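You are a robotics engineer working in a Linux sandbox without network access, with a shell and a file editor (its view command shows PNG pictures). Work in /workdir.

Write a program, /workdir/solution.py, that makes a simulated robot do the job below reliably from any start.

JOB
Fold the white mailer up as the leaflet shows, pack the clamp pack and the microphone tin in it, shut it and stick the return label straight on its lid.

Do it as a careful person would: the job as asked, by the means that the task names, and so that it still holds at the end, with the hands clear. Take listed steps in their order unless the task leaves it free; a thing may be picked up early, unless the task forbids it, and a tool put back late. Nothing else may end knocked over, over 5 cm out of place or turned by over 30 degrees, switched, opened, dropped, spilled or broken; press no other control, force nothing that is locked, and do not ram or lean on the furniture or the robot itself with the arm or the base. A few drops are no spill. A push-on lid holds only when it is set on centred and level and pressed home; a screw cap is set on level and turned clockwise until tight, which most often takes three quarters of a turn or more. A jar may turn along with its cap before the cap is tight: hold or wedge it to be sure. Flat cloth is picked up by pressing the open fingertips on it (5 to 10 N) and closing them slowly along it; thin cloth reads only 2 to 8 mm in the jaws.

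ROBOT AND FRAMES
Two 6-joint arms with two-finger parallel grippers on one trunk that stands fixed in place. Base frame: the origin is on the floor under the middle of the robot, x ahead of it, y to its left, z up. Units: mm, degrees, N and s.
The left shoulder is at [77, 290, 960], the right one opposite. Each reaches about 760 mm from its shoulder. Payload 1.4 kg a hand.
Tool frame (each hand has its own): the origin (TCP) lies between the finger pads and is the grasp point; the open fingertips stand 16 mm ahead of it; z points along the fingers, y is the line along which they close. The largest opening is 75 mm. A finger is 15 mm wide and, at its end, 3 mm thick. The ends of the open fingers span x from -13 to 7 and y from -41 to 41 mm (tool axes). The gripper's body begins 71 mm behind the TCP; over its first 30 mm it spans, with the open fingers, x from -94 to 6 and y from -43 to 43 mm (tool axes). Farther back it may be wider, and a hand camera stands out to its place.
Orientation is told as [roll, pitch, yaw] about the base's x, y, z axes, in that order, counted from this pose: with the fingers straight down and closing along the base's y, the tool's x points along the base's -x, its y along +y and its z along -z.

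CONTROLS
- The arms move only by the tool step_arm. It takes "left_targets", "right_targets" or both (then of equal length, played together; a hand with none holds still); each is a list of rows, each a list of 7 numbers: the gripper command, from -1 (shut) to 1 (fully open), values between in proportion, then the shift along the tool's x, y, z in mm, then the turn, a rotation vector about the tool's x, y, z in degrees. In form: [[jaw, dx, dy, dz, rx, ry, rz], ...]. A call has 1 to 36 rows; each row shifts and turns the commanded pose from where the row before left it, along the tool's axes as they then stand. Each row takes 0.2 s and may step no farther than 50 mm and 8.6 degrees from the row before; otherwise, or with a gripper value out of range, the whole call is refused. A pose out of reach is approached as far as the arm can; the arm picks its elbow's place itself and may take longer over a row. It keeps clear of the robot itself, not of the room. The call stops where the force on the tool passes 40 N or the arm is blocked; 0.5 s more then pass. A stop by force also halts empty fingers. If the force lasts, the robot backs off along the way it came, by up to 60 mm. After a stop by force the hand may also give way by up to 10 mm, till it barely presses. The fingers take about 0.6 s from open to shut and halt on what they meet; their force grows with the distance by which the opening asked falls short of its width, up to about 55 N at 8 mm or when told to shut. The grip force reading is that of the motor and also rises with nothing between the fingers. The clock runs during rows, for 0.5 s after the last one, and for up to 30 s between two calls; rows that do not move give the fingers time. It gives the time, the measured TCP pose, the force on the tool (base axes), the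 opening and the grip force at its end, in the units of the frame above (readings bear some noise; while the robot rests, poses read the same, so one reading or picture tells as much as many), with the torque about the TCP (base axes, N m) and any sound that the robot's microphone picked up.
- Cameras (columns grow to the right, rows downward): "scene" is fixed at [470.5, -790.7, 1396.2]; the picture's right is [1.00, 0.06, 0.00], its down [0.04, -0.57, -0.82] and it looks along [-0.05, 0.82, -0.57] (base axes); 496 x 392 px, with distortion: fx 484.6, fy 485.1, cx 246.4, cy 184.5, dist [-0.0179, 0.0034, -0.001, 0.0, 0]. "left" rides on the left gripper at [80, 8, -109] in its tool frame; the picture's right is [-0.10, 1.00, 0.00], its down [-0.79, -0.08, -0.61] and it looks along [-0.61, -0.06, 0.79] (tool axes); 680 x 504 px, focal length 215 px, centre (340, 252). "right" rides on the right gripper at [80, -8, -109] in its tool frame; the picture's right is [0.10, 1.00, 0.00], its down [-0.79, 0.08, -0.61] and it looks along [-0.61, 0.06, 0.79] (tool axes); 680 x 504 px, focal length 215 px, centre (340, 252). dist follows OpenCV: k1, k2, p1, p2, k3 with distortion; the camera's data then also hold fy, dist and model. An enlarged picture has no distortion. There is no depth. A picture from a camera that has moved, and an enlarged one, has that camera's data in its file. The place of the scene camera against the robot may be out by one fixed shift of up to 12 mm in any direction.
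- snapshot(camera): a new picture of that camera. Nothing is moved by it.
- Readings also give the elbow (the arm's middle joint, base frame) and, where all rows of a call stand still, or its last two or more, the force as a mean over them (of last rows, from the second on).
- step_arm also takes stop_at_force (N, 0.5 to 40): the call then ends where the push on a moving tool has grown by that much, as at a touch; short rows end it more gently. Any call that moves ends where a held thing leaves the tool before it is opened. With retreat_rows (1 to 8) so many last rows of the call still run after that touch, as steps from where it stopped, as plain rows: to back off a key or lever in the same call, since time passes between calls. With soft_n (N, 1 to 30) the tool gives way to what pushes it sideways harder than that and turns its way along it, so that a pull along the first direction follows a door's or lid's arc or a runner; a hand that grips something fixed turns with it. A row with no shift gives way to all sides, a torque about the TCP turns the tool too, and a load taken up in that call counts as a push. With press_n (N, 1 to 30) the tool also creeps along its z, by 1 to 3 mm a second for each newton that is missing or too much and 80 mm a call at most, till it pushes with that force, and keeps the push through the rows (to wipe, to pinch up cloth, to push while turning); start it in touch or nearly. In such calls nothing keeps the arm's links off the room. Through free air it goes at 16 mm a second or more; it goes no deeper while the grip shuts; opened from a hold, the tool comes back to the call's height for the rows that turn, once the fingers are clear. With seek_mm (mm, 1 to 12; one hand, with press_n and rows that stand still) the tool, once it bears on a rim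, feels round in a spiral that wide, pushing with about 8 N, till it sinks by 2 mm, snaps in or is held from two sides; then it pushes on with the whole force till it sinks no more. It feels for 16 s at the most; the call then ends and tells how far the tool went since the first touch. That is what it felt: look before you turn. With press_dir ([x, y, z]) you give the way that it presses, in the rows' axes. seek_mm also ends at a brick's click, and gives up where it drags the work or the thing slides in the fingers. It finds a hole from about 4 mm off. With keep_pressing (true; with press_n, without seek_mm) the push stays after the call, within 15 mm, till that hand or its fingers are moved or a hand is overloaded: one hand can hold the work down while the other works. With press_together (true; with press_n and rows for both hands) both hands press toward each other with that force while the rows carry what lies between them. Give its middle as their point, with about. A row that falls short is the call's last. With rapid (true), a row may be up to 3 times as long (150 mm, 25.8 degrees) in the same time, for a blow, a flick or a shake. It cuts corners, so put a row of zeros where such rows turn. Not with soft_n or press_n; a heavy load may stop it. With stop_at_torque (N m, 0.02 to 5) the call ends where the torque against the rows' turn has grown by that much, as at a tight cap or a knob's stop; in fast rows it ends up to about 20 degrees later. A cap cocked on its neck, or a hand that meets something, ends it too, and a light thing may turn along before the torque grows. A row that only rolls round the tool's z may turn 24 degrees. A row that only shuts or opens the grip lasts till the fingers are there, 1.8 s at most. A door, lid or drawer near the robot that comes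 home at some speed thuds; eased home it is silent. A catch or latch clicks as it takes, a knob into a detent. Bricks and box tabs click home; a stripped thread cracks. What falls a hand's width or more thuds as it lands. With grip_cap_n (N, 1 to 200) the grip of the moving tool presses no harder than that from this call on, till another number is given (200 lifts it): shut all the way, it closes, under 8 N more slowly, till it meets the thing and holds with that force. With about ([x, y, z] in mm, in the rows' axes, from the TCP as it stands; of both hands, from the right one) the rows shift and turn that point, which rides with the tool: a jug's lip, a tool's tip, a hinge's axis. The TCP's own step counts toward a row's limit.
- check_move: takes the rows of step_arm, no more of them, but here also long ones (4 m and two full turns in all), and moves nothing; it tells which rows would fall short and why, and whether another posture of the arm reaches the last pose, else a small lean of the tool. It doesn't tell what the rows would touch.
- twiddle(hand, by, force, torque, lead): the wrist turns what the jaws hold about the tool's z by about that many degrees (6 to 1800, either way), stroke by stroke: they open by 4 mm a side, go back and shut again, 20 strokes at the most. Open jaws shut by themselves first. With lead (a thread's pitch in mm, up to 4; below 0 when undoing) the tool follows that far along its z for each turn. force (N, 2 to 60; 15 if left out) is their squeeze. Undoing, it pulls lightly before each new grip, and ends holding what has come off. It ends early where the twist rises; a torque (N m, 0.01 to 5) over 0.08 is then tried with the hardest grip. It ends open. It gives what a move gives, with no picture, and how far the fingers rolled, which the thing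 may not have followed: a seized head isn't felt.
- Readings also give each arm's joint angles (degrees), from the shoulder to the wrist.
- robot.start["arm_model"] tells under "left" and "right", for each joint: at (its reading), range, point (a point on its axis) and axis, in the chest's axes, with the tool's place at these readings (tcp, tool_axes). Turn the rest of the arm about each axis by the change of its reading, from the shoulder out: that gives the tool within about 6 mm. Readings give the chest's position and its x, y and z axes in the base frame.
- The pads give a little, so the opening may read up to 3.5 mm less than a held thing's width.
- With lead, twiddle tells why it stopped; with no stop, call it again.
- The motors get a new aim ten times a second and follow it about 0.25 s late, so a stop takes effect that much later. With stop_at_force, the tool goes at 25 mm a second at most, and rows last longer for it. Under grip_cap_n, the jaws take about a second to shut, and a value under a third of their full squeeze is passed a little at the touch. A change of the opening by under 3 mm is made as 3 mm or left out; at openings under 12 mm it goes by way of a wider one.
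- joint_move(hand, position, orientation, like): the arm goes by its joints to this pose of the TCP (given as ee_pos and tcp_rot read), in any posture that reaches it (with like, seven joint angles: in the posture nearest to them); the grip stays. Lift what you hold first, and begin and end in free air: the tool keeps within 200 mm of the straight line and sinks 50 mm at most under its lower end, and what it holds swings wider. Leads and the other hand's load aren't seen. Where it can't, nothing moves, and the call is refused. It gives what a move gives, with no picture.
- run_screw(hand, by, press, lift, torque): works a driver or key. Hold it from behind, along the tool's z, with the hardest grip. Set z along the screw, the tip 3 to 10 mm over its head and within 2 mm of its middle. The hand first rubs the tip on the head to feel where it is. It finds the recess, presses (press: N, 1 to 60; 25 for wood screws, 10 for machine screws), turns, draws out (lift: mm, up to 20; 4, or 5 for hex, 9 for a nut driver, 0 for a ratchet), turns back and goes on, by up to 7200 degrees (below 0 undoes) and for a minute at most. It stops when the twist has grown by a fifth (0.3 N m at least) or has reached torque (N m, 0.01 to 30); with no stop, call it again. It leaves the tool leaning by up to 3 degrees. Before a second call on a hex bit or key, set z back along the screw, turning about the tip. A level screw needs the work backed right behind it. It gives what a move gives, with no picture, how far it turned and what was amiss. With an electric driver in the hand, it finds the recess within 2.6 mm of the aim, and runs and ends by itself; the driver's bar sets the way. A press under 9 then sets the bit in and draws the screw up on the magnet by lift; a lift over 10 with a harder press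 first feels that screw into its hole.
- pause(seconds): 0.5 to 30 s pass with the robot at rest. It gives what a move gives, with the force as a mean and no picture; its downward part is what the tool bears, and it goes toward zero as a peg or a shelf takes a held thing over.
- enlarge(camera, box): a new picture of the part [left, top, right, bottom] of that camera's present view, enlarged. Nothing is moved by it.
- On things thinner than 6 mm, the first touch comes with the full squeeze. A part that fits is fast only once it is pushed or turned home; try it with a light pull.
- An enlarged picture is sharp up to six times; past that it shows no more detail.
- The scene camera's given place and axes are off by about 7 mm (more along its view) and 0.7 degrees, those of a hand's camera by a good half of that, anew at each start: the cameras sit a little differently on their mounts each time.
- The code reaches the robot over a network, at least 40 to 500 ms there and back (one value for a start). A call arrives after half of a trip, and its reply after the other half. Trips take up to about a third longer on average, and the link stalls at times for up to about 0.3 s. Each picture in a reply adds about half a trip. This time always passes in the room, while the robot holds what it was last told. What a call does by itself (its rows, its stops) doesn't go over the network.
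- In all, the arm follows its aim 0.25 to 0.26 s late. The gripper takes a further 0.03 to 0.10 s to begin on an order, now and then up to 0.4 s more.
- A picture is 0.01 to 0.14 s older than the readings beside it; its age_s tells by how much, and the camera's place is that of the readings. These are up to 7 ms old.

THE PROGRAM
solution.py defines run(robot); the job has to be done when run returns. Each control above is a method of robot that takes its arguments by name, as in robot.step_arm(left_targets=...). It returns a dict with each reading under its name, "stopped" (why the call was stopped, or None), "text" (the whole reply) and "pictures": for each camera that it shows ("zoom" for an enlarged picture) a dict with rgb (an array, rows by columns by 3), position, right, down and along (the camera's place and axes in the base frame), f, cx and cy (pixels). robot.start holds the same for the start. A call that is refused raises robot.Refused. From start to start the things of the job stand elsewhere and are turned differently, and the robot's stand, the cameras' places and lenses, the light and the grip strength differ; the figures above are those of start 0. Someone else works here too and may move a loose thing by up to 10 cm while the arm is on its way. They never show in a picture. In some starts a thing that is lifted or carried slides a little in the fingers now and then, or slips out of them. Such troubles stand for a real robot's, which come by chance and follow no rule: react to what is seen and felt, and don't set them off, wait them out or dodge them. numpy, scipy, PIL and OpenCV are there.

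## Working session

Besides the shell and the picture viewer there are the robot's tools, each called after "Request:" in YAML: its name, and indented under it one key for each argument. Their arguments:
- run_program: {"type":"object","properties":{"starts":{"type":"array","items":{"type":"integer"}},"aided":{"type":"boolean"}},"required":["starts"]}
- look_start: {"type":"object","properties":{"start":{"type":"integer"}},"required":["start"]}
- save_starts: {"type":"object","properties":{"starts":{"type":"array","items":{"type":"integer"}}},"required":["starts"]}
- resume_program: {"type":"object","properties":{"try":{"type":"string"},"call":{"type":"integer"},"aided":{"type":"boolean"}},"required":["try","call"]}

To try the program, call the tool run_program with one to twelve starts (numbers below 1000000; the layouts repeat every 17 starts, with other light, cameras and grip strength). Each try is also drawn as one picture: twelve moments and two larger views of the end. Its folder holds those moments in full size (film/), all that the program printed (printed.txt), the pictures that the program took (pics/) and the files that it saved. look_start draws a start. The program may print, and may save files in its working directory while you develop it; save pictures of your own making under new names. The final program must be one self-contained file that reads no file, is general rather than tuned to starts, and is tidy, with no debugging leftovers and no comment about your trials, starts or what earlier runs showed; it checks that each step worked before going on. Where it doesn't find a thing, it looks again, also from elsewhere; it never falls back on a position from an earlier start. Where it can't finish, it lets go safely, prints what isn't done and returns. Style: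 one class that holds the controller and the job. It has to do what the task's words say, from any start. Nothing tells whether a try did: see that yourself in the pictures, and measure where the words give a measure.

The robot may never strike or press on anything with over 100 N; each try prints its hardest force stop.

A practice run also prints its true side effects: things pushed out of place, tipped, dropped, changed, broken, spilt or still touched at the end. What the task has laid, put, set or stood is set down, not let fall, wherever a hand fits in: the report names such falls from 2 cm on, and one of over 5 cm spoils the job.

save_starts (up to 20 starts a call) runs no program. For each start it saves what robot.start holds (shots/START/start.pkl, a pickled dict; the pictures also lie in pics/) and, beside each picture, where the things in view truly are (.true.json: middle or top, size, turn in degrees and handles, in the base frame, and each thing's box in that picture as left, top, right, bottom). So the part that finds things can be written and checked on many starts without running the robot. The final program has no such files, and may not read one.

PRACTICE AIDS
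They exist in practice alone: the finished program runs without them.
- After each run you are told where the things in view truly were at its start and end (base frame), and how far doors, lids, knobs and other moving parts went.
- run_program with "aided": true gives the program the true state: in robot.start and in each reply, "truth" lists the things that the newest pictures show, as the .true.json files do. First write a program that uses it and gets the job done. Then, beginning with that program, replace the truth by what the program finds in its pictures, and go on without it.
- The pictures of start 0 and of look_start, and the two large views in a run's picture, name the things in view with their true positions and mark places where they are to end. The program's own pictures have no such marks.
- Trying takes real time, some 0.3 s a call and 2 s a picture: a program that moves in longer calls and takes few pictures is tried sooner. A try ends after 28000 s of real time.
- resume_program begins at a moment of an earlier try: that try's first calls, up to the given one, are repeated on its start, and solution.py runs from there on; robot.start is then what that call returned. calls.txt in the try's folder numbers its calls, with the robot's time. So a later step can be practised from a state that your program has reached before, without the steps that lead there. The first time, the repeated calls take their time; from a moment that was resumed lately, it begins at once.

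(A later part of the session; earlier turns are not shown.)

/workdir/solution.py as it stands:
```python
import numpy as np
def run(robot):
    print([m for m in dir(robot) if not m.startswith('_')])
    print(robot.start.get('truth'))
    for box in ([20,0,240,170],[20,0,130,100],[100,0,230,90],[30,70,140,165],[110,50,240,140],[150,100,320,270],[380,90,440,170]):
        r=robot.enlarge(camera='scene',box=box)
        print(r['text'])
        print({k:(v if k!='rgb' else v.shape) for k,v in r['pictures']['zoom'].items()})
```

Request:
run_program:
  starts: [5]
  aided: true

```text
start 5: the program ran to its end; ended at 5 s after 7 calls; force stops 0; side effects: none; picture: runs/002_start5/film.png
truly, at the start (base frame, mm): white mailer middle [481.0, -60.0, 741.0], turned -90.0 degrees; clamp pack middle [450.0, 314.0, 752.0], turned -139.0 degrees; white mailer inside top [485.0, -60.0, 743.0], turned -90.0 degrees; microphone tin middle [507.0, 237.0, 752.0], turned -143.0 degrees; return label middle [531.0, -323.0, 815.0], turned -118.0 degrees; white mailer right front ear middle [403.0, -163.0, 741.0], turned to -0.0 degrees (shut 90.0, open 0.0); white mailer front wall middle [402.0, -60.0, 741.0], turned to 0.0 degrees (shut 90.0, open 0.0); white mailer left front ear middle [403.0, 42.0, 741.0], turned to -0.0 degrees (shut 90.0, open 0.0); white mailer left inner wall middle [481.0, 115.0, 741.0], turned to -0.0 degrees (shut 90.0, open 0.0); white mailer left wall top middle [481.0, 84.0, 741.0], turned to -0.0 degrees (shut 90.0, open 0.0); loan tray middle [478.0, 276.0, 744.0], turned -143.0 degrees; white mailer left outer wall middle [481.0, 52.0, 741.0], turned to -0.0 degrees (shut 90.0, open 0.0); white mailer right outer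 wall middle [481.0, -172.0, 741.0], turned to -0.0 degrees (shut 90.0, open 0.0); white mailer right wall top middle [481.0, -204.0, 741.0], turned to -0.0 degrees (shut 90.0, open 0.0); white mailer right inner wall middle [481.0, -235.0, 741.0], turned to -0.0 degrees (shut 90.0, open 0.0); white mailer left back ear middle [560.0, 42.0, 741.0], turned to 0.0 degrees (shut 90.0, open 0.0)
truly, at the end (base frame, mm): white mailer middle [481.0, -60.0, 741.0], turned -90.0 degrees; clamp pack middle [450.0, 314.0, 752.0], turned -139.0 degrees; white mailer inside top [485.0, -60.0, 743.0], turned -90.0 degrees; microphone tin middle [507.0, 237.0, 752.0], turned -143.0 degrees; return label middle [531.0, -323.0, 815.0], turned -118.0 degrees; white mailer right front ear middle [403.0, -163.0, 741.0], turned to -0.0 degrees (shut 90.0, open 0.0); white mailer front wall middle [402.0, -60.0, 741.0], turned to 0.0 degrees (shut 90.0, open 0.0); white mailer left front ear middle [403.0, 42.0, 741.0], turned to -0.0 degrees (shut 90.0, open 0.0); white mailer left inner wall middle [481.0, 115.0, 741.0], turned to -0.0 degrees (shut 90.0, open 0.0); white mailer left wall top middle [481.0, 84.0, 741.0], turned to -0.0 degrees (shut 90.0, open 0.0); loan tray middle [478.0, 276.0, 744.0], turned -143.0 degrees; white mailer left outer wall middle [481.0, 52.0, 741.0], turned to -0.0 degrees (shut 90.0, open 0.0); white mailer right outer wall middle [481.0, -172.0, 741.0], turned to -0.0 degrees (shut 90.0, open 0.0); white mailer right wall top middle [481.0, -204.0, 741.0], turned to -0.0 degrees (shut 90.0, open 0.0); white mailer right inner wall middle [481.0, -235.0, 741.0], turned to -0.0 degrees (shut 90.0, open 0.0); white mailer left back ear middle [560.0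, 42.0, 741.0], turned to 0.0 degrees (shut 90.0, open 0.0)
truly, parts that move: white mailer right front ear turns from 90 (shut) to 0 (open) degrees: -0 at the start, -0 to -0 on the way, -0 at the end; white mailer front wall turns from 90 (shut) to 0 (open) degrees: 0 at the start, 0 to 0 on the way, 0 at the end; white mailer left front ear turns from 90 (shut) to 0 (open) degrees: -0 at the start, -0 to -0 on the way, -0 at the end; white mailer left inner wall turns from 90 (shut) to 0 (open) degrees: -0 at the start, -0 to -0 on the way, -0 at the end; white mailer left wall top turns from 90 (shut) to 0 (open) degrees: -0 at the start, -0 to -0 on the way, -0 at the end; white mailer left outer wall turns from 90 (shut) to 0 (open) degrees: -0 at the start, -0 to -0 on the way, -0 at the end; white mailer right outer wall turns from 90 (shut) to 0 (open) degrees: -0 at the start, -0 to -0 on the way, -0 at the end; white mailer right wall top turns from 90 (shut) to 0 (open) degrees: -0 at the start, -0 to -0 on the way, -0 at the end
.0], 'handles': [[482.0, -255.0, 741.0]], 'moves': 'turns', 'axis': [-1.0, 0.0, 0.0], 'pivot': [481.0, -207.0, 741.0], 'now': -0.0, 'shut_open': [90.0, 0.0]}, {'name': 'white mailer left back ear', 'centre': [560.0, 42.0, 741.0], 'handles': [[556.0, 59.0, 741.0]], 'moves': 'turns', 'axis': [1.0, 0.0, 0.0], 'pivot': [562.0, 20.0, 741.0], 'now': 0.0, 'shut_open': [90.0, 0.0]}]
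2.24 times; it has an f, cx and cy of its own
{'position': array([ 174.9,   98.6, 2101.8]), 'right': array([-0.4295, -0.9031,  0.    ]), 'down': array([-0.8663,  0.412 , -0.2825]), 'along': array([ 0.2551, -0.1213, -0.9593]), 'f': 1212.5, 'cx': 510.2, 'cy': 417.7, 'age_s': 0.045, 'rgb': (388, 496, 3)}
3.86 times; it has an f, cx and cy of its own
{'position': array([ 174.9,   98.6, 2101.8]), 'right': array([-0.4295, -0.9031,  0.    ]), 'down': array([-0.8663,  0.412 , -0.2825]), 'along': array([ 0.2551, -0.1213, -0.9593]), 'f': 2084.3, 'cx': 911.2, 'cy': 713.9, 'age_s': 0.051, 'rgb': (388, 496, 3)}
3.80 times; it has an f, cx and cy of its own
{'position': array([ 174.9,   98.6, 2101.8]), 'right': array([-0.4295, -0.9031,  0.    ]), 'down': array([-0.8663,  0.412 , -0.2825]), 'along': array([ 0.2551, -0.1213, -0.9593]), 'f': 2053.9, 'cx': 558.2, 'cy': 724.6, 'age_s': 0.028, 'rgb': (388, 496, 3)}
4.08 times; it has an f, cx and cy of its own
{'position': array([ 174.9,   98.6, 2101.8]), 'right': array([-0.4295, -0.9031,  0.    ]), 'down': array([-0.8663,  0.412 , -0.2825]), 'along': array([ 0.2551, -0.1213, -0.9593]), 'f': 2201.3, 'cx': 907.2, 'cy': 467.2, 'age_s': 0.052, 'rgb': (388, 496, 3)}
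3.81 times; it has an f, cx and cy of its own
{'position': array([ 174.9,   98.6, 2101.8]), 'right': array([-0.4295, -0.9031,  0.    ]), 'down': array([-0.8663,  0.412 , -0.2825]), 'along': array([ 0.2551, -0.1213, -0.9593]), 'f': 2056.7, 'cx': 520.2, 'cy': 534.8, 'age_s': 0.045, 'rgb': (388, 496, 3)}
2.28 times; it has an f, cx and cy of its own
{'position': array([ 174.9,   98.6, 2101.8]), 'right': array([-0.4295, -0.9031,  0.    ]), 'down': array([-0.8663,  0.412 , -0.2825]), 'along': array([ 0.2551, -0.1213, -0.9593]), 'f': 1231.7, 'cx': 274.0, 'cy': 192.6, 'age_s': 0.049, 'rgb': (388, 496, 3)}
4.84 times; it has an f, cx and cy of its own
{'position': array([ 174.9,   98.6, 2101.8]), 'right': array([-0.4295, -0.9031,  0.    ]), 'down': array([-0.8663,  0.412 , -0.2825]), 'along': array([ 0.2551, -0.1213, -0.9593]), 'f': 2616.0, 'cx': -545.9, 'cy': 457.9, 'age_s': 0.022, 'rgb': (388, 496, 3)}
```

```bash
cd /workdir; ls runs runs/002_start5 runs/002_start5/*/; head -c 1500 runs/002_start5/printed.txt; python3 -c "
import cv2,glob,numpy as np
fs=sorted(glob.glob('runs/002_start5/pics/*zoom.png'));print(fs)
ims=[cv2.resize(cv2.imread(f),None,fx=1.8,fy=1.8,interpolation=cv2.INTER_CUBIC) for f in fs]
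cv2.imwrite('tmp/a.png',np.vstack([np.hstack(ims[1:3]),np.hstack(ims[3:5])]))
cv2.imwrite('tmp/b.png',np.hstack(ims[5:7]))
"
```

```text
runs:
002_start5

runs/002_start5:
calls.txt
film
film.png
pics
printed.txt
solution.py

runs/002_start5/film/:
00_0s.png
01_0s.png
02_0s.png
03_0s.png
04_0s.png
05_0s.png
06_5s.png
07_5s.png
08_5s.png
09_5s.png
10_5s.png
11_5s.png

runs/002_start5/pics/:
000_left.json
000_left.png
000_right.json
000_right.png
000_scene.json
000_scene.png
001_zoom.json
001_zoom.png
002_zoom.json
002_zoom.png
003_zoom.json
003_zoom.png
004_zoom.json
004_zoom.png
005_zoom.json
005_zoom.png
006_zoom.json
006_zoom.png
007_zoom.json
007_zoom.png
['Refused', 'start']
[{'name': 'white mailer', 'centre': [481.0, -60.0, 741.0], 'size': [166.0, 103.0, 3.0], 'yaw': -90.0, 'tilt': 0, 'foot_top_z': [740.0, 743.0]}, {'name': 'clamp pack', 'centre': [450.0, 314.0, 752.0], 'size': [56.0, 40.0, 17.0], 'yaw': -139.0, 'tilt': 0, 'foot_top_z': [744.0, 761.0]}, {'name': 'white mailer inside', 'top': [485.0, -60.0, 743.0], 'size': [122.0, 76.0], 'yaw': -90.0}, {'name': 'microphone tin', 'centre': [507.0, 237.0, 752.0], 'size': [48.0, 48.0, 17.0], 'yaw': -143.0, 'tilt': 0, 'foot_top_z': [744.0, 761.0]}, {'name': 'return label', 'centre': [531.0, -323.0, 815.0], 'size': [60.0, 85.0, 0.0], 'yaw': -118.0, 'tilt': 0, 'foot_top_z': [814.0, 816.0]}, {'name': 'white mailer right front ear', 'centre': [403.0, -163.0, 741.0], 'handles': [[407.0, -180.0, 741.0]], 'moves': 'turns', 'axis': [-1.0, 0.0, 0.0], 'pivot': [401.0, -140.0, 741.0], 'now': -0.0, 'shut_open': [90.0, 0.0]}, {'name': 'white mailer front wall', 'centre': [402.0, -60.0, 741.0], 'moves': 'turns', 'axis': [0.0, 1.0, 0.0], 'pivot': [430.0, -60.0, 741.0], 'now': 0.0, 'shut_open': [90.0, 0.0]}, {'name': 'white mailer left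 front ear', 'centre': [403.0, 42.0, 741.0], 'handles': [[407.0, 59.0, 741.0]], 'moves': 'turns', 'axis': [1.0, 0.0, 0.0], 'pivot': [401.0, 20.0, 741.0], 'now': -0.0, 'shut_open': [90.0, 0.0]}, {'name': 'white mailer left inner wall', 'centre': [481.0, 115.0, 741.0], 'handles': [[481.0, 135.0, 741.0]], 'moves': 'turns', 'axis': [1.0, 0.0, 0.0], 'pivot': [481.0, 87.['runs/002_start5/pics/001_zoom.png', 'runs/002_start5/pics/002_zoom.png', 'runs/002_start5/pics/003_zoom.png', 'runs/002_start5/pics/004_zoom.png', 'runs/002_start5/pics/005_zoom.png', 'runs/002_start5/pics/006_zoom.png', 'runs/002_start5/pics/007_zoom.png']
```

View /workdir/tmp/a.png

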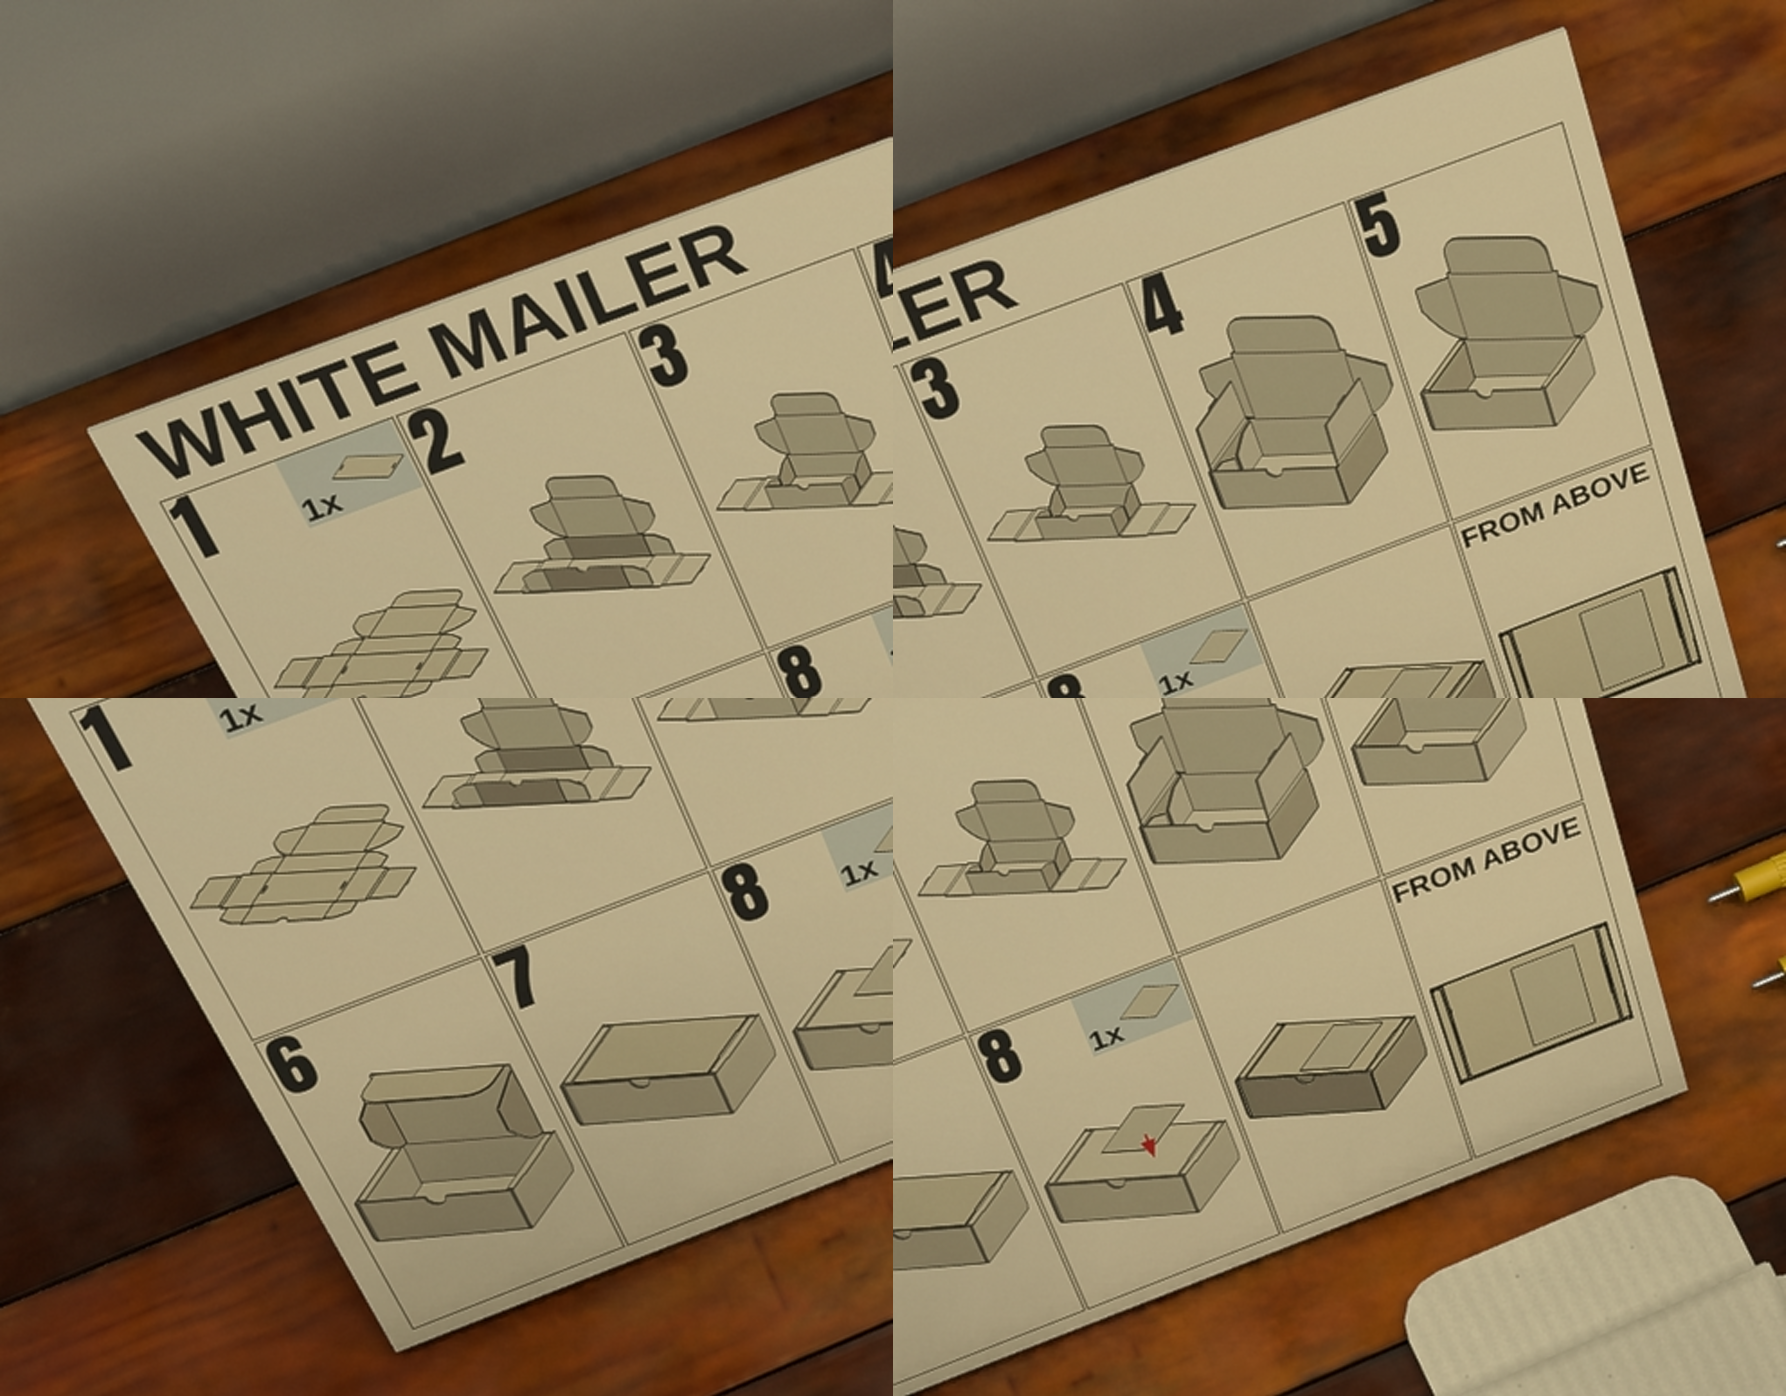

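View /workdir/tmp/b.png

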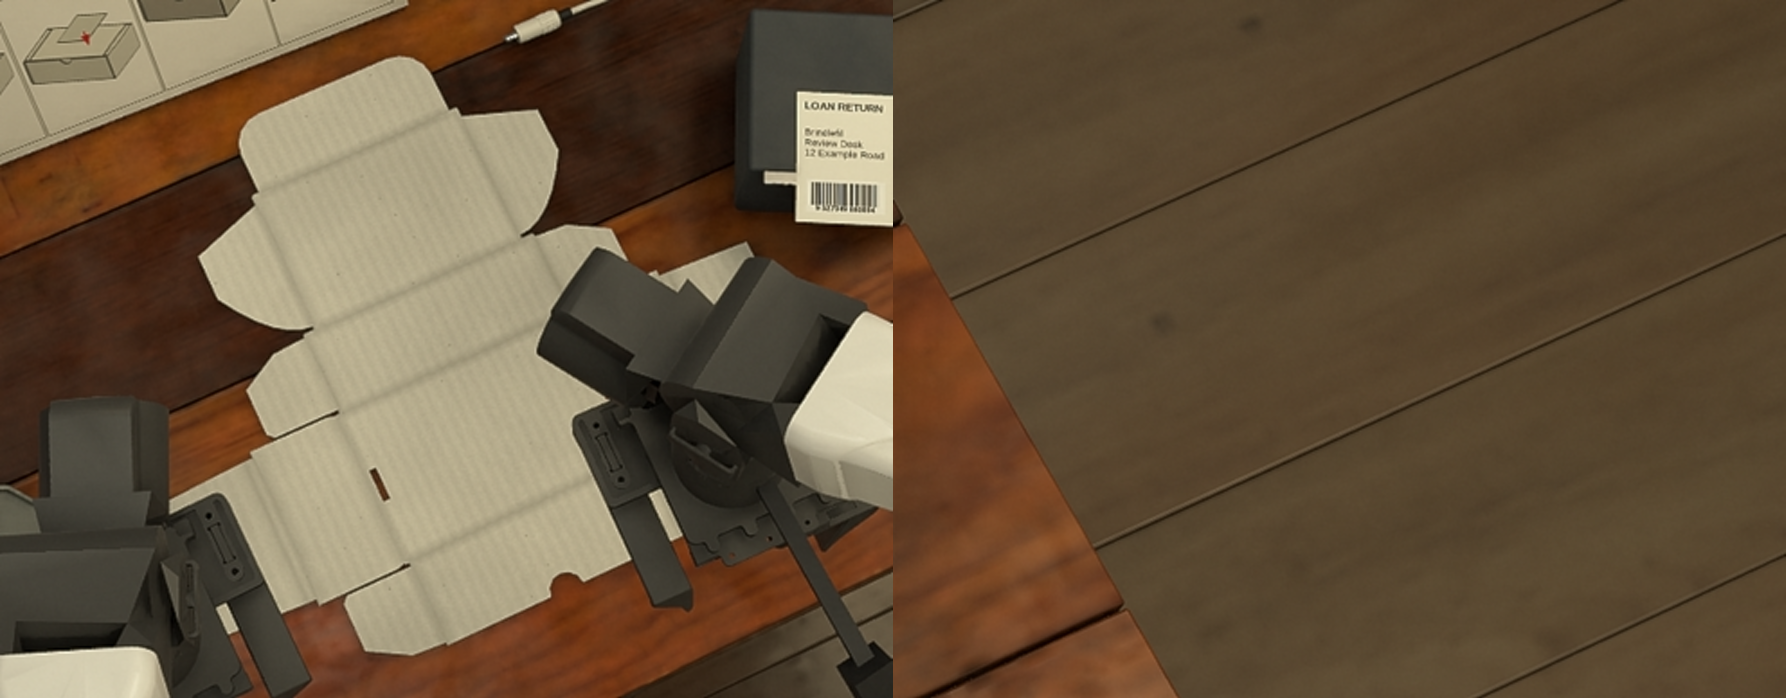

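```bash
cd /workdir; pip list 2>/dev/null | head -30; python3 - <<'E'
import json,pickle,numpy as np,collections
A=collections.defaultdict(list)
for i in range(17):
    T={}
    for c in ('scene','left','right'):
        for t in json.load(open(f'/workdir/shots/{i}/pics/000_{c}.true.json'))['things']: T[t['name']]=t
    m=T['white mailer']; a=np.radians(m['yaw']+90)
    R=np.array([[np.cos(a),-np.sin(a),0],[np.sin(a),np.cos(a),0],[0,0,1]]); c=np.array(m['centre'])
    for n,t in T.items():
        if 'moves' in t:
            A[n].append(np.r_[(np.array(t['centre'])-c)@R,(np.array(t['pivot'])-c)@R,np.array(t['axis'])@R,((np.array(t['handles'][0])-c)@R if 'handles' in t else np.zeros(3)),t['shut_open']])
np.set_printoptions(precision=1,suppress=True,linewidth=200)
for n in sorted(A): print(f'{n[13:]:18s}',len(A[n]),np.mean(A[n],0))
for i in range(17):
    d=pickle.load(open(f'/workdir/shots/{i}/start.pkl','rb'))
    print(i,[(d['pictures'][c]['f'],d['pictures'][c]['rgb'].shape,'dist' in d['pictures'][c]) for c in ('left','right')], d['left_tcp_rot'],d['right_tcp_rot'])
E
```

```text
back wall          12 [80.3  0.1  0.  51.4 -0.   0.  -0.  -1.   0.   0.   0.   0.  90.   0. ]
front wall         16 [-79.6   0.1   0.  -51.4   0.    0.    0.    1.    0.    0.    0.    0.   90.    0. ]
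left back ear      11 [ 78.6 102.4   0.   80.8  80.    0.    1.    0.    0.   74.6 119.6   0.   90.    0. ]
left front ear     13 [-78.6 102.4   0.  -80.6  80.1   0.    1.   -0.    0.  -74.5 119.4   0.   90.    0. ]
left inner wall    13 [ -0.2 174.9   0.   -0.1 147.1   0.    1.    0.    0.   -0.1 195.3   0.   90.    0. ]
left lid wing      4 [158.7  92.6   0.  157.   71.6   0.    1.    0.    0.  169.2 112.1   0.   90.    0. ]
left outer wall    14 [  0.1 112.    0.    0.1  83.3   0.    1.   -0.    0.    0.    0.    0.   90.    0. ]
left wall top      15 [ -0.  143.9   0.   -0.  140.4   0.    1.   -0.    0.    0.    0.    0.   90.    0. ]
lid                3 [158.5  -0.2   0.  108.6   0.    0.    0.   -1.    0.    0.    0.    0.   90.    0. ]
right back ear     10 [  78.6 -102.2    0.    80.7  -80.     0.    -1.     0.     0.    74.9 -119.3    0.    90.     0. ]
right front ear    17 [ -78.5 -102.4    0.   -80.8  -79.9    0.    -1.     0.     0.   -74.8 -119.4    0.    90.     0. ]
right inner wall   13 [   0.1 -174.7    0.     0.  -147.1    0.    -1.     0.     0.     0.1 -195.1    0.    90.     0. ]
right lid wing     6 [ 159.   -92.8    0.   156.9  -71.9    0.    -1.    -0.     0.   169.4 -111.8    0.    90.     0. ]
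right outer wall   15 [   0.1 -112.     0.     0.   -83.3    0.    -1.     0.     0.     0.     0.     0.    90.     0. ]
right wall top     15 [  -0.1 -143.9    0.    -0.  -140.3    0.    -1.     0.     0.     0.     0.     0.    90.     0. ]
0 [(215.0, (504, 680, 3), False), (215.0, (504, 680, 3), False)] [0.2, -0.3, -0.2] [0.0, -0.4, 0.2]
1 [(215.0, (504, 680, 3), False), (215.0, (504, 680, 3), False)] [-0.6, 0.5, -0.1] [0.7, 0.1, 0.2]
2 [(215.0, (504, 680, 3), False), (215.0, (504, 680, 3), False)] [-0.5, 0.1, -0.1] [0.6, 0.1, 0.2]
3 [(215.0, (504, 680, 3), False), (215.0, (504, 680, 3), False)] [0.1, -0.4, 0.0] [0.5, 0.0, 0.0]
4 [(215.0, (504, 680, 3), False), (215.0, (504, 680, 3), False)] [0.3, 0.6, 0.2] [0.2, 0.2, 0.1]
5 [(215.0, (504, 680, 3), False), (215.0, (504, 680, 3), False)] [0.0, 0.7, 0.0] [0.6, 0.0, 0.1]
6 [(215.0, (504, 680, 3), False), (215.0, (504, 680, 3), False)] [0.1, -0.4, 0.0] [0.1, -0.1, 0.2]
7 [(215.0, (504, 680, 3), False), (215.0, (504, 680, 3), False)] [0.0, 0.5, -0.3] [-0.1, -0.2, 0.3]
8 [(215.0, (504, 680, 3), False), (215.0, (504, 680, 3), False)] [-0.6, 0.0, 0.1] [0.5, 0.0, 0.0]
9 [(215.0, (504, 680, 3), False), (215.0, (504, 680, 3), False)] [0.3, -0.2, 0.6] [0.0, -0.2, 0.3]
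10 [(215.0, (504, 680, 3), False), (215.0, (504, 680, 3), False)] [-0.4, 0.0, 0.1] [0.0, -0.3, 0.2]
11 [(215.0, (504, 680, 3), False), (215.0, (504, 680, 3), False)] [-0.3, 0.1, 0.1] [0.4, 0.1, 0.2]
12 [(215.0, (504, 680, 3), False), (215.0, (504, 680, 3), False)] [0.4, -0.3, 0.0] [-0.1, 0.0, 0.1]
13 [(215.0, (504, 680, 3), False), (215.0, (504, 680, 3), False)] [-0.4, 0.1, -0.2] [0.7, -0.1, 0.1]
14 [(215.0, (504, 680, 3), False), (215.0, (504, 680, 3), False)] [-0.1, 0.9, -0.1] [-0.6, -0.3, 0.0]
15 [(215.0, (504, 680, 3), False), (215.0, (504, 680, 3), False)] [-0.5, 0.0, -0.1] [-0.3, -0.4, 0.3]
16 [(215.0, (504, 680, 3), False), (215.0, (504, 680, 3), False)] [0.1, -0.6, 0.1] [0.0, -0.5, 0.2]
```

```bash
cd /workdir; mkdir -p dev; cat > dev/base.py <<'E'
import pickle
import numpy as np
import cv2
from scipy.spatial.transform import Rotation as Rot

np.set_printoptions(precision=1, suppress=True, linewidth=200)
DOWN = np.diag([-1.0, 1.0, -1.0])

def rpy(r, p, y):
    return Rot.from_euler('xyz', [r, p, y], degrees=True).as_matrix() @ DOWN
def to_rpy(R):
    return Rot.from_matrix(R @ DOWN).as_euler('xyz', degrees=True)
def rotv(v):
    return Rot.from_rotvec(np.asarray(v, float), degrees=True).as_matrix()
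def logR(R):
    return Rot.from_matrix(R).as_rotvec(degrees=True)

class Ctl:
    def __init__(s, robot):
        s.robot = robot
        s.last = robot.start
        s.log = []
        s.cmd = {h: s.pose(h) for h in ('left', 'right')}
        s.jaw = {h: robot.start[h + '_grip_width'] / 37.5 - 1 for h in ('left', 'right')}
    def pose(s, h):
        return np.array(s.last[h + '_ee_pos']), rpy(*s.last[h + '_tcp_rot'])
    def rows(s, h, p, R, jaw, n):
        p0, R0 = s.cmd[h]
        w = logR(R0.T @ R) / n
        out = []
        Rk = R0
        for k in range(n):
            out.append([float(jaw)] + list(map(float, Rk.T @ (p - p0) / n)) + list(map(float, w)))
            Rk = Rk @ rotv(w)
        return out
    def go(s, step=25, turn=7, tail=0, tag='', **kw):
        tg = {h: kw.pop(h) for h in ('left', 'right') if h in kw}
        n = 1
        for h, t in tg.items():
            p0, R0 = s.cmd[h]
            n = max(n, int(np.ceil(np.linalg.norm(np.array(t[0]) - p0) / step)), int(np.ceil(np.linalg.norm(logR(R0.T @ t[1])) / turn)))
        a = {}
        for h, t in tg.items():
            if len(t) > 2: s.jaw[h] = t[2]
            a[h + '_targets'] = s.rows(h, np.array(t[0], float), t[1], s.jaw[h], n) + [[float(s.jaw[h])] + [0.0] * 6] * tail
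            s.cmd[h] = (np.array(t[0], float), t[1])
        N = n + tail
        for k in range(0, N, 36):
            r = s.robot.step_arm(**{q: v[k:k + 36] for q, v in a.items()}, **kw)
            s.last = r
            if r['stopped']: break
        for h in tg:
            p, R = s.pose(h)
            print(tag, h, 't', r['time'], 'cmd', s.cmd[h][0], to_rpy(s.cmd[h][1]), 'err', p - s.cmd[h][0], logR(R @ s.cmd[h][1].T), 'F', r[h + '_ft_force'], 'w', r[h + '_grip_width'], r['stopped'] or '', list(r.get('pictures', {})))
        return r
    def shot(s, cam, box=None, tag=''):
        r = s.robot.snapshot(camera=cam) if box is None else s.robot.enlarge(camera=cam, box=[int(round(b)) for b in box])
        pic = list(r['pictures'].values())[0]
        s.log.append(dict(tag=tag, cam=cam, pic=pic, state={k: v for k, v in s.last.items() if k not in ('pictures', 'arm_model')}, truth=r.get('truth')))
        return pic
    def zoom_at(s, cam, P, half, tag=''):
        c = s.robot.start['pictures'][cam]
        if cam != 'scene':
            p, R = s.pose(cam)
            p0, R0 = np.array(s.robot.start[cam + '_ee_pos']), rpy(*s.robot.start[cam + '_tcp_rot'])
            M = R @ R0.T
            c = dict(c, position=p + M @ (c['position'] - p0), right=M @ c['right'], down=M @ c['down'], along=M @ c['along'])
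        d = np.array(P) - c['position']
        z = d @ c['along']
        u, v = c['cx'] + c['f'] * (d @ c['right']) / z, c['cy'] + c['f'] * (d @ c['down']) / z
        H, W = c['rgb'].shape[:2]
        hw = min(half * c['f'] / z, W / 2 - 1); hh = hw * H / W
        u = np.clip(u, hw, W - hw); v = np.clip(v, hh, H - hh)
        return s.shot(cam, [u - hw, v - hh, u + hw, v + hh], tag)
    def save(s):
        pickle.dump(s.log, open('log.pkl', 'wb'))
E
cat > dev/e1.py <<'E'
def run(robot):
    c = Ctl(robot)
    r=c.go(left=([250, 330, 1000], rpy(0,0,0)), right=([250,-330,1000], rpy(0,0,0)), step=40)
    print(r['text'])
    c.shot('scene')
    for P in ([430,30,741],[430,-150,741],[600,30,741],[600,-150,741],[720,-60,741]):
        c.zoom_at('scene', P, 130, 'blank')
    c.zoom_at('scene',[531,-323,815],120,'label')
    for p,o in (([480,-60,900],(0,0,0)),([480,-60,900],(0,30,0)),([480,-60,850],(0,-30,0)),([480,-60,820],(0,0,-60)),([400,40,820],(-30,0,0)),([400,40,820],(0,0,0))):
        c.go(left=(p, rpy(*o)), step=40, tail=2)
        c.shot('left', tag='pose')
    c.go(left=([400,0,850], rpy(0,0,0), -1), right=([350,-200,900], rpy(60,0,90)), step=40, tail=2)
    c.shot('left'); c.shot('right'); c.shot('scene')
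    c.zoom_at('left', c.pose('left')[0], 50, 'tips')
    c.save()
E
cat dev/base.py dev/e1.py > solution.py
```

```text
(no output)
```

Request:
run_program:
  starts: [5]
  aided: true

```text
start 5: the program ran to its end; ended at 33 s after 25 calls; force stops 0; side effects: none; picture: runs/003_start5/film.png
truly, at the start (base frame, mm): white mailer middle [481.0, -60.0, 741.0], turned -90.0 degrees; clamp pack middle [450.0, 314.0, 752.0], turned -139.0 degrees; white mailer inside top [485.0, -60.0, 743.0], turned -90.0 degrees; microphone tin middle [507.0, 237.0, 752.0], turned -143.0 degrees; return label middle [531.0, -323.0, 815.0], turned -118.0 degrees; white mailer right front ear middle [403.0, -163.0, 741.0], turned to -0.0 degrees (shut 90.0, open 0.0); white mailer front wall middle [402.0, -60.0, 741.0], turned to 0.0 degrees (shut 90.0, open 0.0); white mailer left front ear middle [403.0, 42.0, 741.0], turned to -0.0 degrees (shut 90.0, open 0.0); white mailer left inner wall middle [481.0, 115.0, 741.0], turned to -0.0 degrees (shut 90.0, open 0.0); white mailer left wall top middle [481.0, 84.0, 741.0], turned to -0.0 degrees (shut 90.0, open 0.0); loan tray middle [478.0, 276.0, 744.0], turned -143.0 degrees; white mailer left outer wall middle [481.0, 52.0, 741.0], turned to -0.0 degrees (shut 90.0, open 0.0); white mailer right outer wall middle [481.0, -172.0, 741.0], turned to -0.0 degrees (shut 90.0, open 0.0); white mailer right wall top middle [481.0, -204.0, 741.0], turned to -0.0 degrees (shut 90.0, open 0.0); white mailer right inner wall middle [481.0, -235.0, 741.0], turned to -0.0 degrees (shut 90.0, open 0.0); white mailer left back ear middle [560.0, 42.0, 741.0], turned to 0.0 degrees (shut 90.0, open 0.0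)
truly, at the end (base frame, mm): white mailer middle [481.0, -60.0, 741.0], turned -90.0 degrees; clamp pack middle [450.0, 314.0, 752.0], turned -139.0 degrees; white mailer inside top [485.0, -60.0, 743.0], turned -90.0 degrees; microphone tin middle [507.0, 237.0, 752.0], turned -143.0 degrees; return label middle [531.0, -323.0, 815.0], turned -118.0 degrees; white mailer left front ear middle [403.0, 42.0, 741.0], turned to -0.0 degrees (shut 90.0, open 0.0); white mailer left inner wall middle [481.0, 115.0, 741.0], turned to -0.0 degrees (shut 90.0, open 0.0); white mailer left wall top middle [481.0, 84.0, 741.0], turned to -0.0 degrees (shut 90.0, open 0.0); white mailer left outer wall middle [481.0, 52.0, 741.0], turned to -0.0 degrees (shut 90.0, open 0.0); white mailer front wall middle [402.0, -60.0, 741.0], turned to 0.0 degrees (shut 90.0, open 0.0); loan tray middle [478.0, 276.0, 744.0], turned -143.0 degrees; white mailer left back ear middle [560.0, 42.0, 741.0], turned to 0.0 degrees (shut 90.0, open 0.0); white mailer back wall middle [562.0, -60.0, 741.0], turned to -0.0 degrees (shut 90.0, open 0.0); white mailer right front ear middle [403.0, -163.0, 741.0], turned to -0.0 degrees (shut 90.0, open 0.0); white mailer left lid wing middle [640.0, 33.0, 741.0], turned to 0.0 degrees (shut 90.0, open 0.0); white mailer right inner wall middle [481.0, -235.0, 741.0], turned to -0.0 degrees (shut 90.0, open 0.0)
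truly, parts that move: white mailer right front ear turns from 90 (shut) to 0 (open) degrees: -0 at the start, -0 to -0 on the way, -0 at the end; white mailer front wall turns from 90 (shut) to 0 (open) degrees: 0 at the start, 0 to 0 on the way, 0 at the end; white mailer left front ear turns from 90 (shut) to 0 (open) degrees: -0 at the start, -0 to -0 on the way, -0 at the end; white mailer left inner wall turns from 90 (shut) to 0 (open) degrees: -0 at the start, -0 to -0 on the way, -0 at the end; white mailer left wall top turns from 90 (shut) to 0 (open) degrees: -0 at the start, -0 to -0 on the way, -0 at the end; white mailer left outer wall turns from 90 (shut) to 0 (open) degrees: -0 at the start, -0 to -0 on the way, -0 at the end; white mailer right outer wall turns from 90 (shut) to 0 (open) degrees: -0 at the start, -0 to -0 on the way, -0 at the end; white mailer right wall top turns from 90 (shut) to 0 (open) degrees: -0 at the start, -0 to -0 on the way, -0 at the end
 left t 2.0 cmd [ 250.  330. 1000.] [0. 0. 0.] err [ 3.1 -0.4 -1.4] [ 0.  -0.1  0.5] F [1.8, -0.2, -0.1] w 75.0  []
 right t 2.0 cmd [ 250. -330. 1000.] [0. 0. 0.] err [ 1.6 -0.9  0.5] [-0.3  0.3 -0.4] F [2.9, 0.7, 0.4] w 75.0  []
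time: 2.0
left_ee_pos: [253.1, 329.6, 998.6]
left_tcp_rot: [0.0, -0.1, 0.5]
left_ft_force: [1.8, -0.2, -0.1]
left_torque: [0.02, -0.05, 0.05]
left_grip_width: 75.0
left_grasp_force: 0.0
left_joint angles: [-7.3, -7.3, 0.0, 107.1, 80.0, 90.0, -6.8]
left_elbow: [47.0, 298.1, 1222.0]
right_ee_pos: [251.6, -330.9, 1000.5]
right_tcp_rot: [-0.3, 0.3, -0.4]
right_ft_force: [2.9, 0.7, 0.4]
right_torque: [-0.04, -0.01, -0.08]
right_grip_width: 75.0
right_grasp_force: 0.1
right_joint angles: [-7.3, -7.1, 0.0, 106.7, 80.7, 90.4, -6.9]
right_elbow: [47.0, -298.0, 1222.1]
left joints allow a turn about the tool's z of: [120.0, -130.0]
right joints allow a turn about the tool's z of: [130.0, -120.0]
chest position: [-0.0, 0.0, 960.0]
chest axes: [[1.0, 0.0, 0.0], [0.0, 1.0, 0.0], [0.0, 0.0, 1.0]]
 left t 9.9 cmd [480. -60. 900.] [0. 0. 0.] err [-60.2  98.3  25.4] [ 0.   0.5 -0.1] F [7.9, -4.8, 1.5] w 75.0  []
 left t 11.8 cmd [480. -60. 900.] [ 0. 30.  0.] err [-59.5  98.5  21.1] [  0.  -29.4   0. ] F [-1.2, 1.1, 0.5] w 75.0  []
 left t 15.7 cmd [480. -60. 850.] [  0. -30.   0.] err [-31.3  95.2  30.5] [ -0.8 -29.6   0.3] F [2.3, -1.7, -0.1] w 75.0  []
 left t 19.7 cmd [480. -60. 820.] [  0.   0. -60.] err [-18.5  98.4  38.5] [ -0.4 -30.7   0.4] F [-2.8, 2.2, 0.2] w 75.0  []
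 left t 23.8 cmd [400.  40. 820.] [-30.   0.   0.] err [-8.2 97.9 -7.1] [  0.3 -29.4  -0.1] F [0.9, -0.3, 0.1] w 75.0  []
 left t 26.8 cmd [400.  40. 820.] [0. 0. 0.] err [-7.2 98.5 -3.6] [ -0.6 -30.1   0. ] F [-0.1, 1.7, 0.4] w 75.0  []
 left t 29.7 cmd [400.   0. 850.] [0. 0. 0.] err [-14.7 122.6 -27.9] [ -0.1 -29.6  -0.1] F [1.3, -0.4, -1.3] w 0.0  []
 right t 29.7 cmd [ 350. -200.  900.] [60.  0. 90.] err [-66.7 -85.5  64.4] [-30.5 -30.9 -53.1] F [-4.4, -1.1, -1.3] w 75.0  []
```

```bash
cd /workdir; cat > dev/kin.py <<'E'
class Arm:
    """Forward and inverse kinematics of one arm, from the model that the robot gives."""
    J = [0, 1, 3, 4, 5, 6]

    def __init__(self, model, chest):
        self.at = np.array(model['at'])[self.J]
        self.lo, self.hi = np.array(model['range'])[self.J].T
        self.point = np.array(model['point'])[self.J] + chest
        axis = np.array(model['axis'])[self.J]
        self.axis = axis / np.linalg.norm(axis, axis=1)[:, None]
        self.cross = np.array([np.cross(np.eye(3), a) for a in self.axis])
        self.tcp = np.array(model['tcp']) + chest
        self.tool = Rot.from_matrix(np.array(model['tool_axes']).T).as_matrix()

    def chain(self, q):
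        R, t = np.eye(3), np.zeros(3)
        points, axes = [], []
        for K, a, p, d in zip(self.cross, self.axis, self.point, np.radians(q - self.at)):
            points.append(R @ p + t)
            axes.append(R @ a)
            M = np.eye(3) + np.sin(d) * K + (1 - np.cos(d)) * K @ K
            t = t + R @ (p - M @ p)
            R = R @ M
        return R @ self.tcp + t, R @ self.tool, np.array(points), np.array(axes)

    def solve(self, p, R, q):
        """Joint angles near q for a pose, and by how much (mm) the pose is missed."""
        q = np.array(q, float)
        for _ in range(60):
            pq, Rq, points, axes = self.chain(q)
            e = np.r_[p - pq, 150 * np.radians(logR(R @ Rq.T))]
            miss = np.linalg.norm(e)
            if miss < 0.05:
                break
            J = np.hstack([np.cross(axes, pq - points), 150 * axes]).T
            dq = np.degrees(J.T @ np.linalg.solve(J @ J.T + (20 + miss) * np.eye(6), e))
            new = np.clip(q + dq * min(1, 25 / np.abs(dq).max()), self.lo, self.hi)
            if np.abs(new - q).max() < 0.005:
                break
            q = new
        return q, miss

    def margin(self, q):
        return min((q - self.lo).min(), (self.hi - q).min())
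E
cat > dev/common.py <<'E'
import json,glob,sys,os
exec(open('/workdir/dev/base.py').read()); exec(open('/workdir/dev/kin.py').read())
S0=pickle.load(open('/workdir/shots/0/start.pkl','rb'))
ARMS={h:Arm(S0['arm_model'][h],np.array([0,0,960.])) for h in ('left','right')}
def proj(c,P):
    d=np.asarray(P,float)-c['position']; z=d@c['along']
    x=(d@c['right'])/z; y=(d@c['down'])/z
    if 'dist' in c:
        k1,k2,p1,p2,k3=c['dist']; r2=x*x+y*y; g=1+k1*r2+k2*r2**2+k3*r2**3
        x,y=x*g+2*p1*x*y+p2*(r2+2*x*x), y*g+p1*(r2+2*y*y)+2*p2*x*y
    return np.stack([c['cx']+c['f']*x,c['cy']+c.get('fy',c['f'])*y],-1)
def rect(c,o,ex,ey,w,h):
    g=np.stack(np.meshgrid(np.arange(w),np.arange(h)),-1)
    P=np.array(o)+g[...,:1]*np.array(ex)+g[...,1:]*np.array(ey)
    uv=proj(c,P).astype(np.float32)-0.5
    return cv2.remap(c['rgb'],uv[...,0],uv[...,1],cv2.INTER_CUBIC)
def imw(n,im): cv2.imwrite('/workdir/tmp/'+n,im[...,::-1])
E
cat > tmp/t.py <<'E'
exec(open('/workdir/dev/common.py').read())
L=pickle.load(open('runs/003_start5/log.pkl','rb'))
for l in L:
    for h in ('left','right'):
        q=np.array(l['state'][h+'_joint angles'])[Arm.J]; p,R,pts,ax=ARMS[h].chain(q)
        if l['tag']=='pose' and h=='left': print(q,p-l['state'][h+'_ee_pos'],logR(R@rpy(*l['state'][h+'_tcp_rot']).T))
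acc=np.zeros((1400,1360,3),np.uint8)
for l in L:
    if l['tag']=='blank':
        im=rect(l['pic'],[481+300,-60+226.667,743],[0,-1/3,0],[-1/3,0,0],1360,1400)
        m=cv2.erode((im.sum(2)>0).astype(np.uint8),np.ones((9,9)))>0
        acc[m]=im[m]
imw('blank.png',acc)
a=ARMS['left']
p,R,pts,ax=a.chain(np.array([0,0,90,90,90,0.]))
print(p,R,pts,ax,sep='\n')
E
python3 tmp/t.py
```

```text
[32.8 55.3 35.9 89.3 89.7 32.8] [ 0.2  0.3 -0.1] [0.  0.1 0.1]
[32.8 55.2 37.2 88.2 89.7 32.8] [-0.2 -0.1 -0.5] [ 0.1  0.1 -0. ]
[ 44.5  22.  119.8 -12.6 126.8  27. ] [-0.2  0.2 -0. ] [ 0.   0.  -0.1]
[ 41.7  38.   86.1  31.8 109.7 -22.1] [-0.2 -0.  -0.2] [-0.  -0.1  0.1]
[ 15.   18.  134.8  -8.2  68.4  13.8] [-0.3 -0.2 -0.2] [ 0. -0. -0.]
[ 29.1  18.2 125.7   9.  103.5  25.8] [-0.2 -0.5 -0. ] [-0.   0.1 -0.1]
[ 281.   300.  1043.8]
[[-1.  0.  0.]
 [ 0.  1. -0.]
 [-0. -0. -1.]]
[[  60.   300.   919.1]
 [  80.   300.   960. ]
 [  80.   300.  1224. ]
 [ 325.   300.  1284. ]
 [ 364.5  300.  1210.1]
 [ 325.   300.  1174.7]]
[[ 0.  0. -1.]
 [-0.  1.  0.]
 [-0.  1.  0.]
 [-0.  1.  0.]
 [ 1.  0.  0.]
 [-0.  0.  1.]]
```

View /workdir/tmp/blank.png

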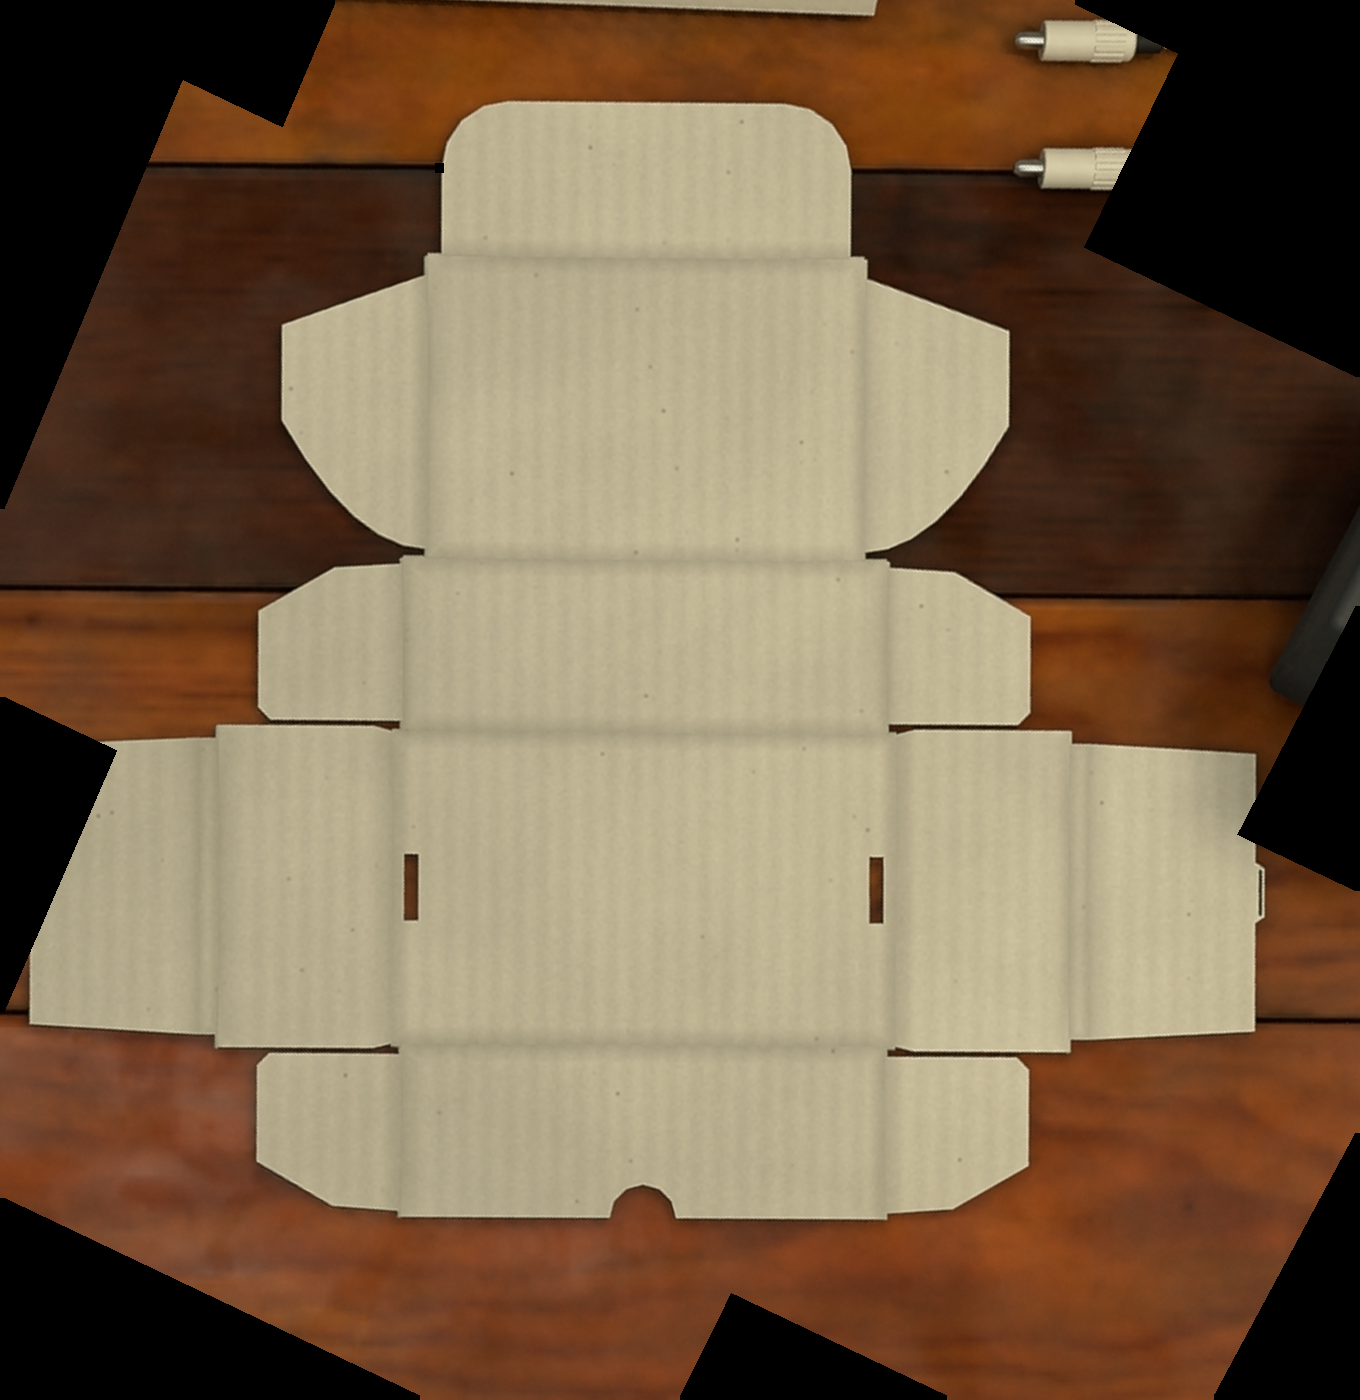

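```bash
cd /workdir; ls runs/003_start5/pics | grep png | tr '\n' ' '; python3 -c "
import pickle,cv2,numpy as np
L=pickle.load(open('runs/003_start5/log.pkl','rb'))
ims=[l['pic']['rgb'] for l in L]
print([i.shape for i in ims])
f=lambda i: cv2.resize(ims[i],(680,504))[...,::-1]
cv2.imwrite('tmp/a.jpg',np.vstack([np.hstack([f(7),f(10),f(13)]),np.hstack([f(14),f(15),f(16)])]))
"
```

```text
000_left.png 000_right.png 000_scene.png 002_scene.png 003_zoom.png 004_zoom.png 005_zoom.png 006_zoom.png 007_zoom.png 008_zoom.png 011_left.png 013_left.png 016_left.png 018_left.png 021_left.png 023_left.png 026_left.png 027_right.png 028_scene.png 029_zoom.png [(392, 496, 3), (388, 496, 3), (388, 496, 3), (388, 496, 3), (388, 496, 3), (388, 496, 3), (388, 496, 3), (504, 680, 3), (504, 680, 3), (504, 680, 3), (504, 680, 3), (504, 680, 3), (504, 680, 3), (504, 680, 3), (504, 680, 3), (392, 496, 3), (504, 680, 3)]
```

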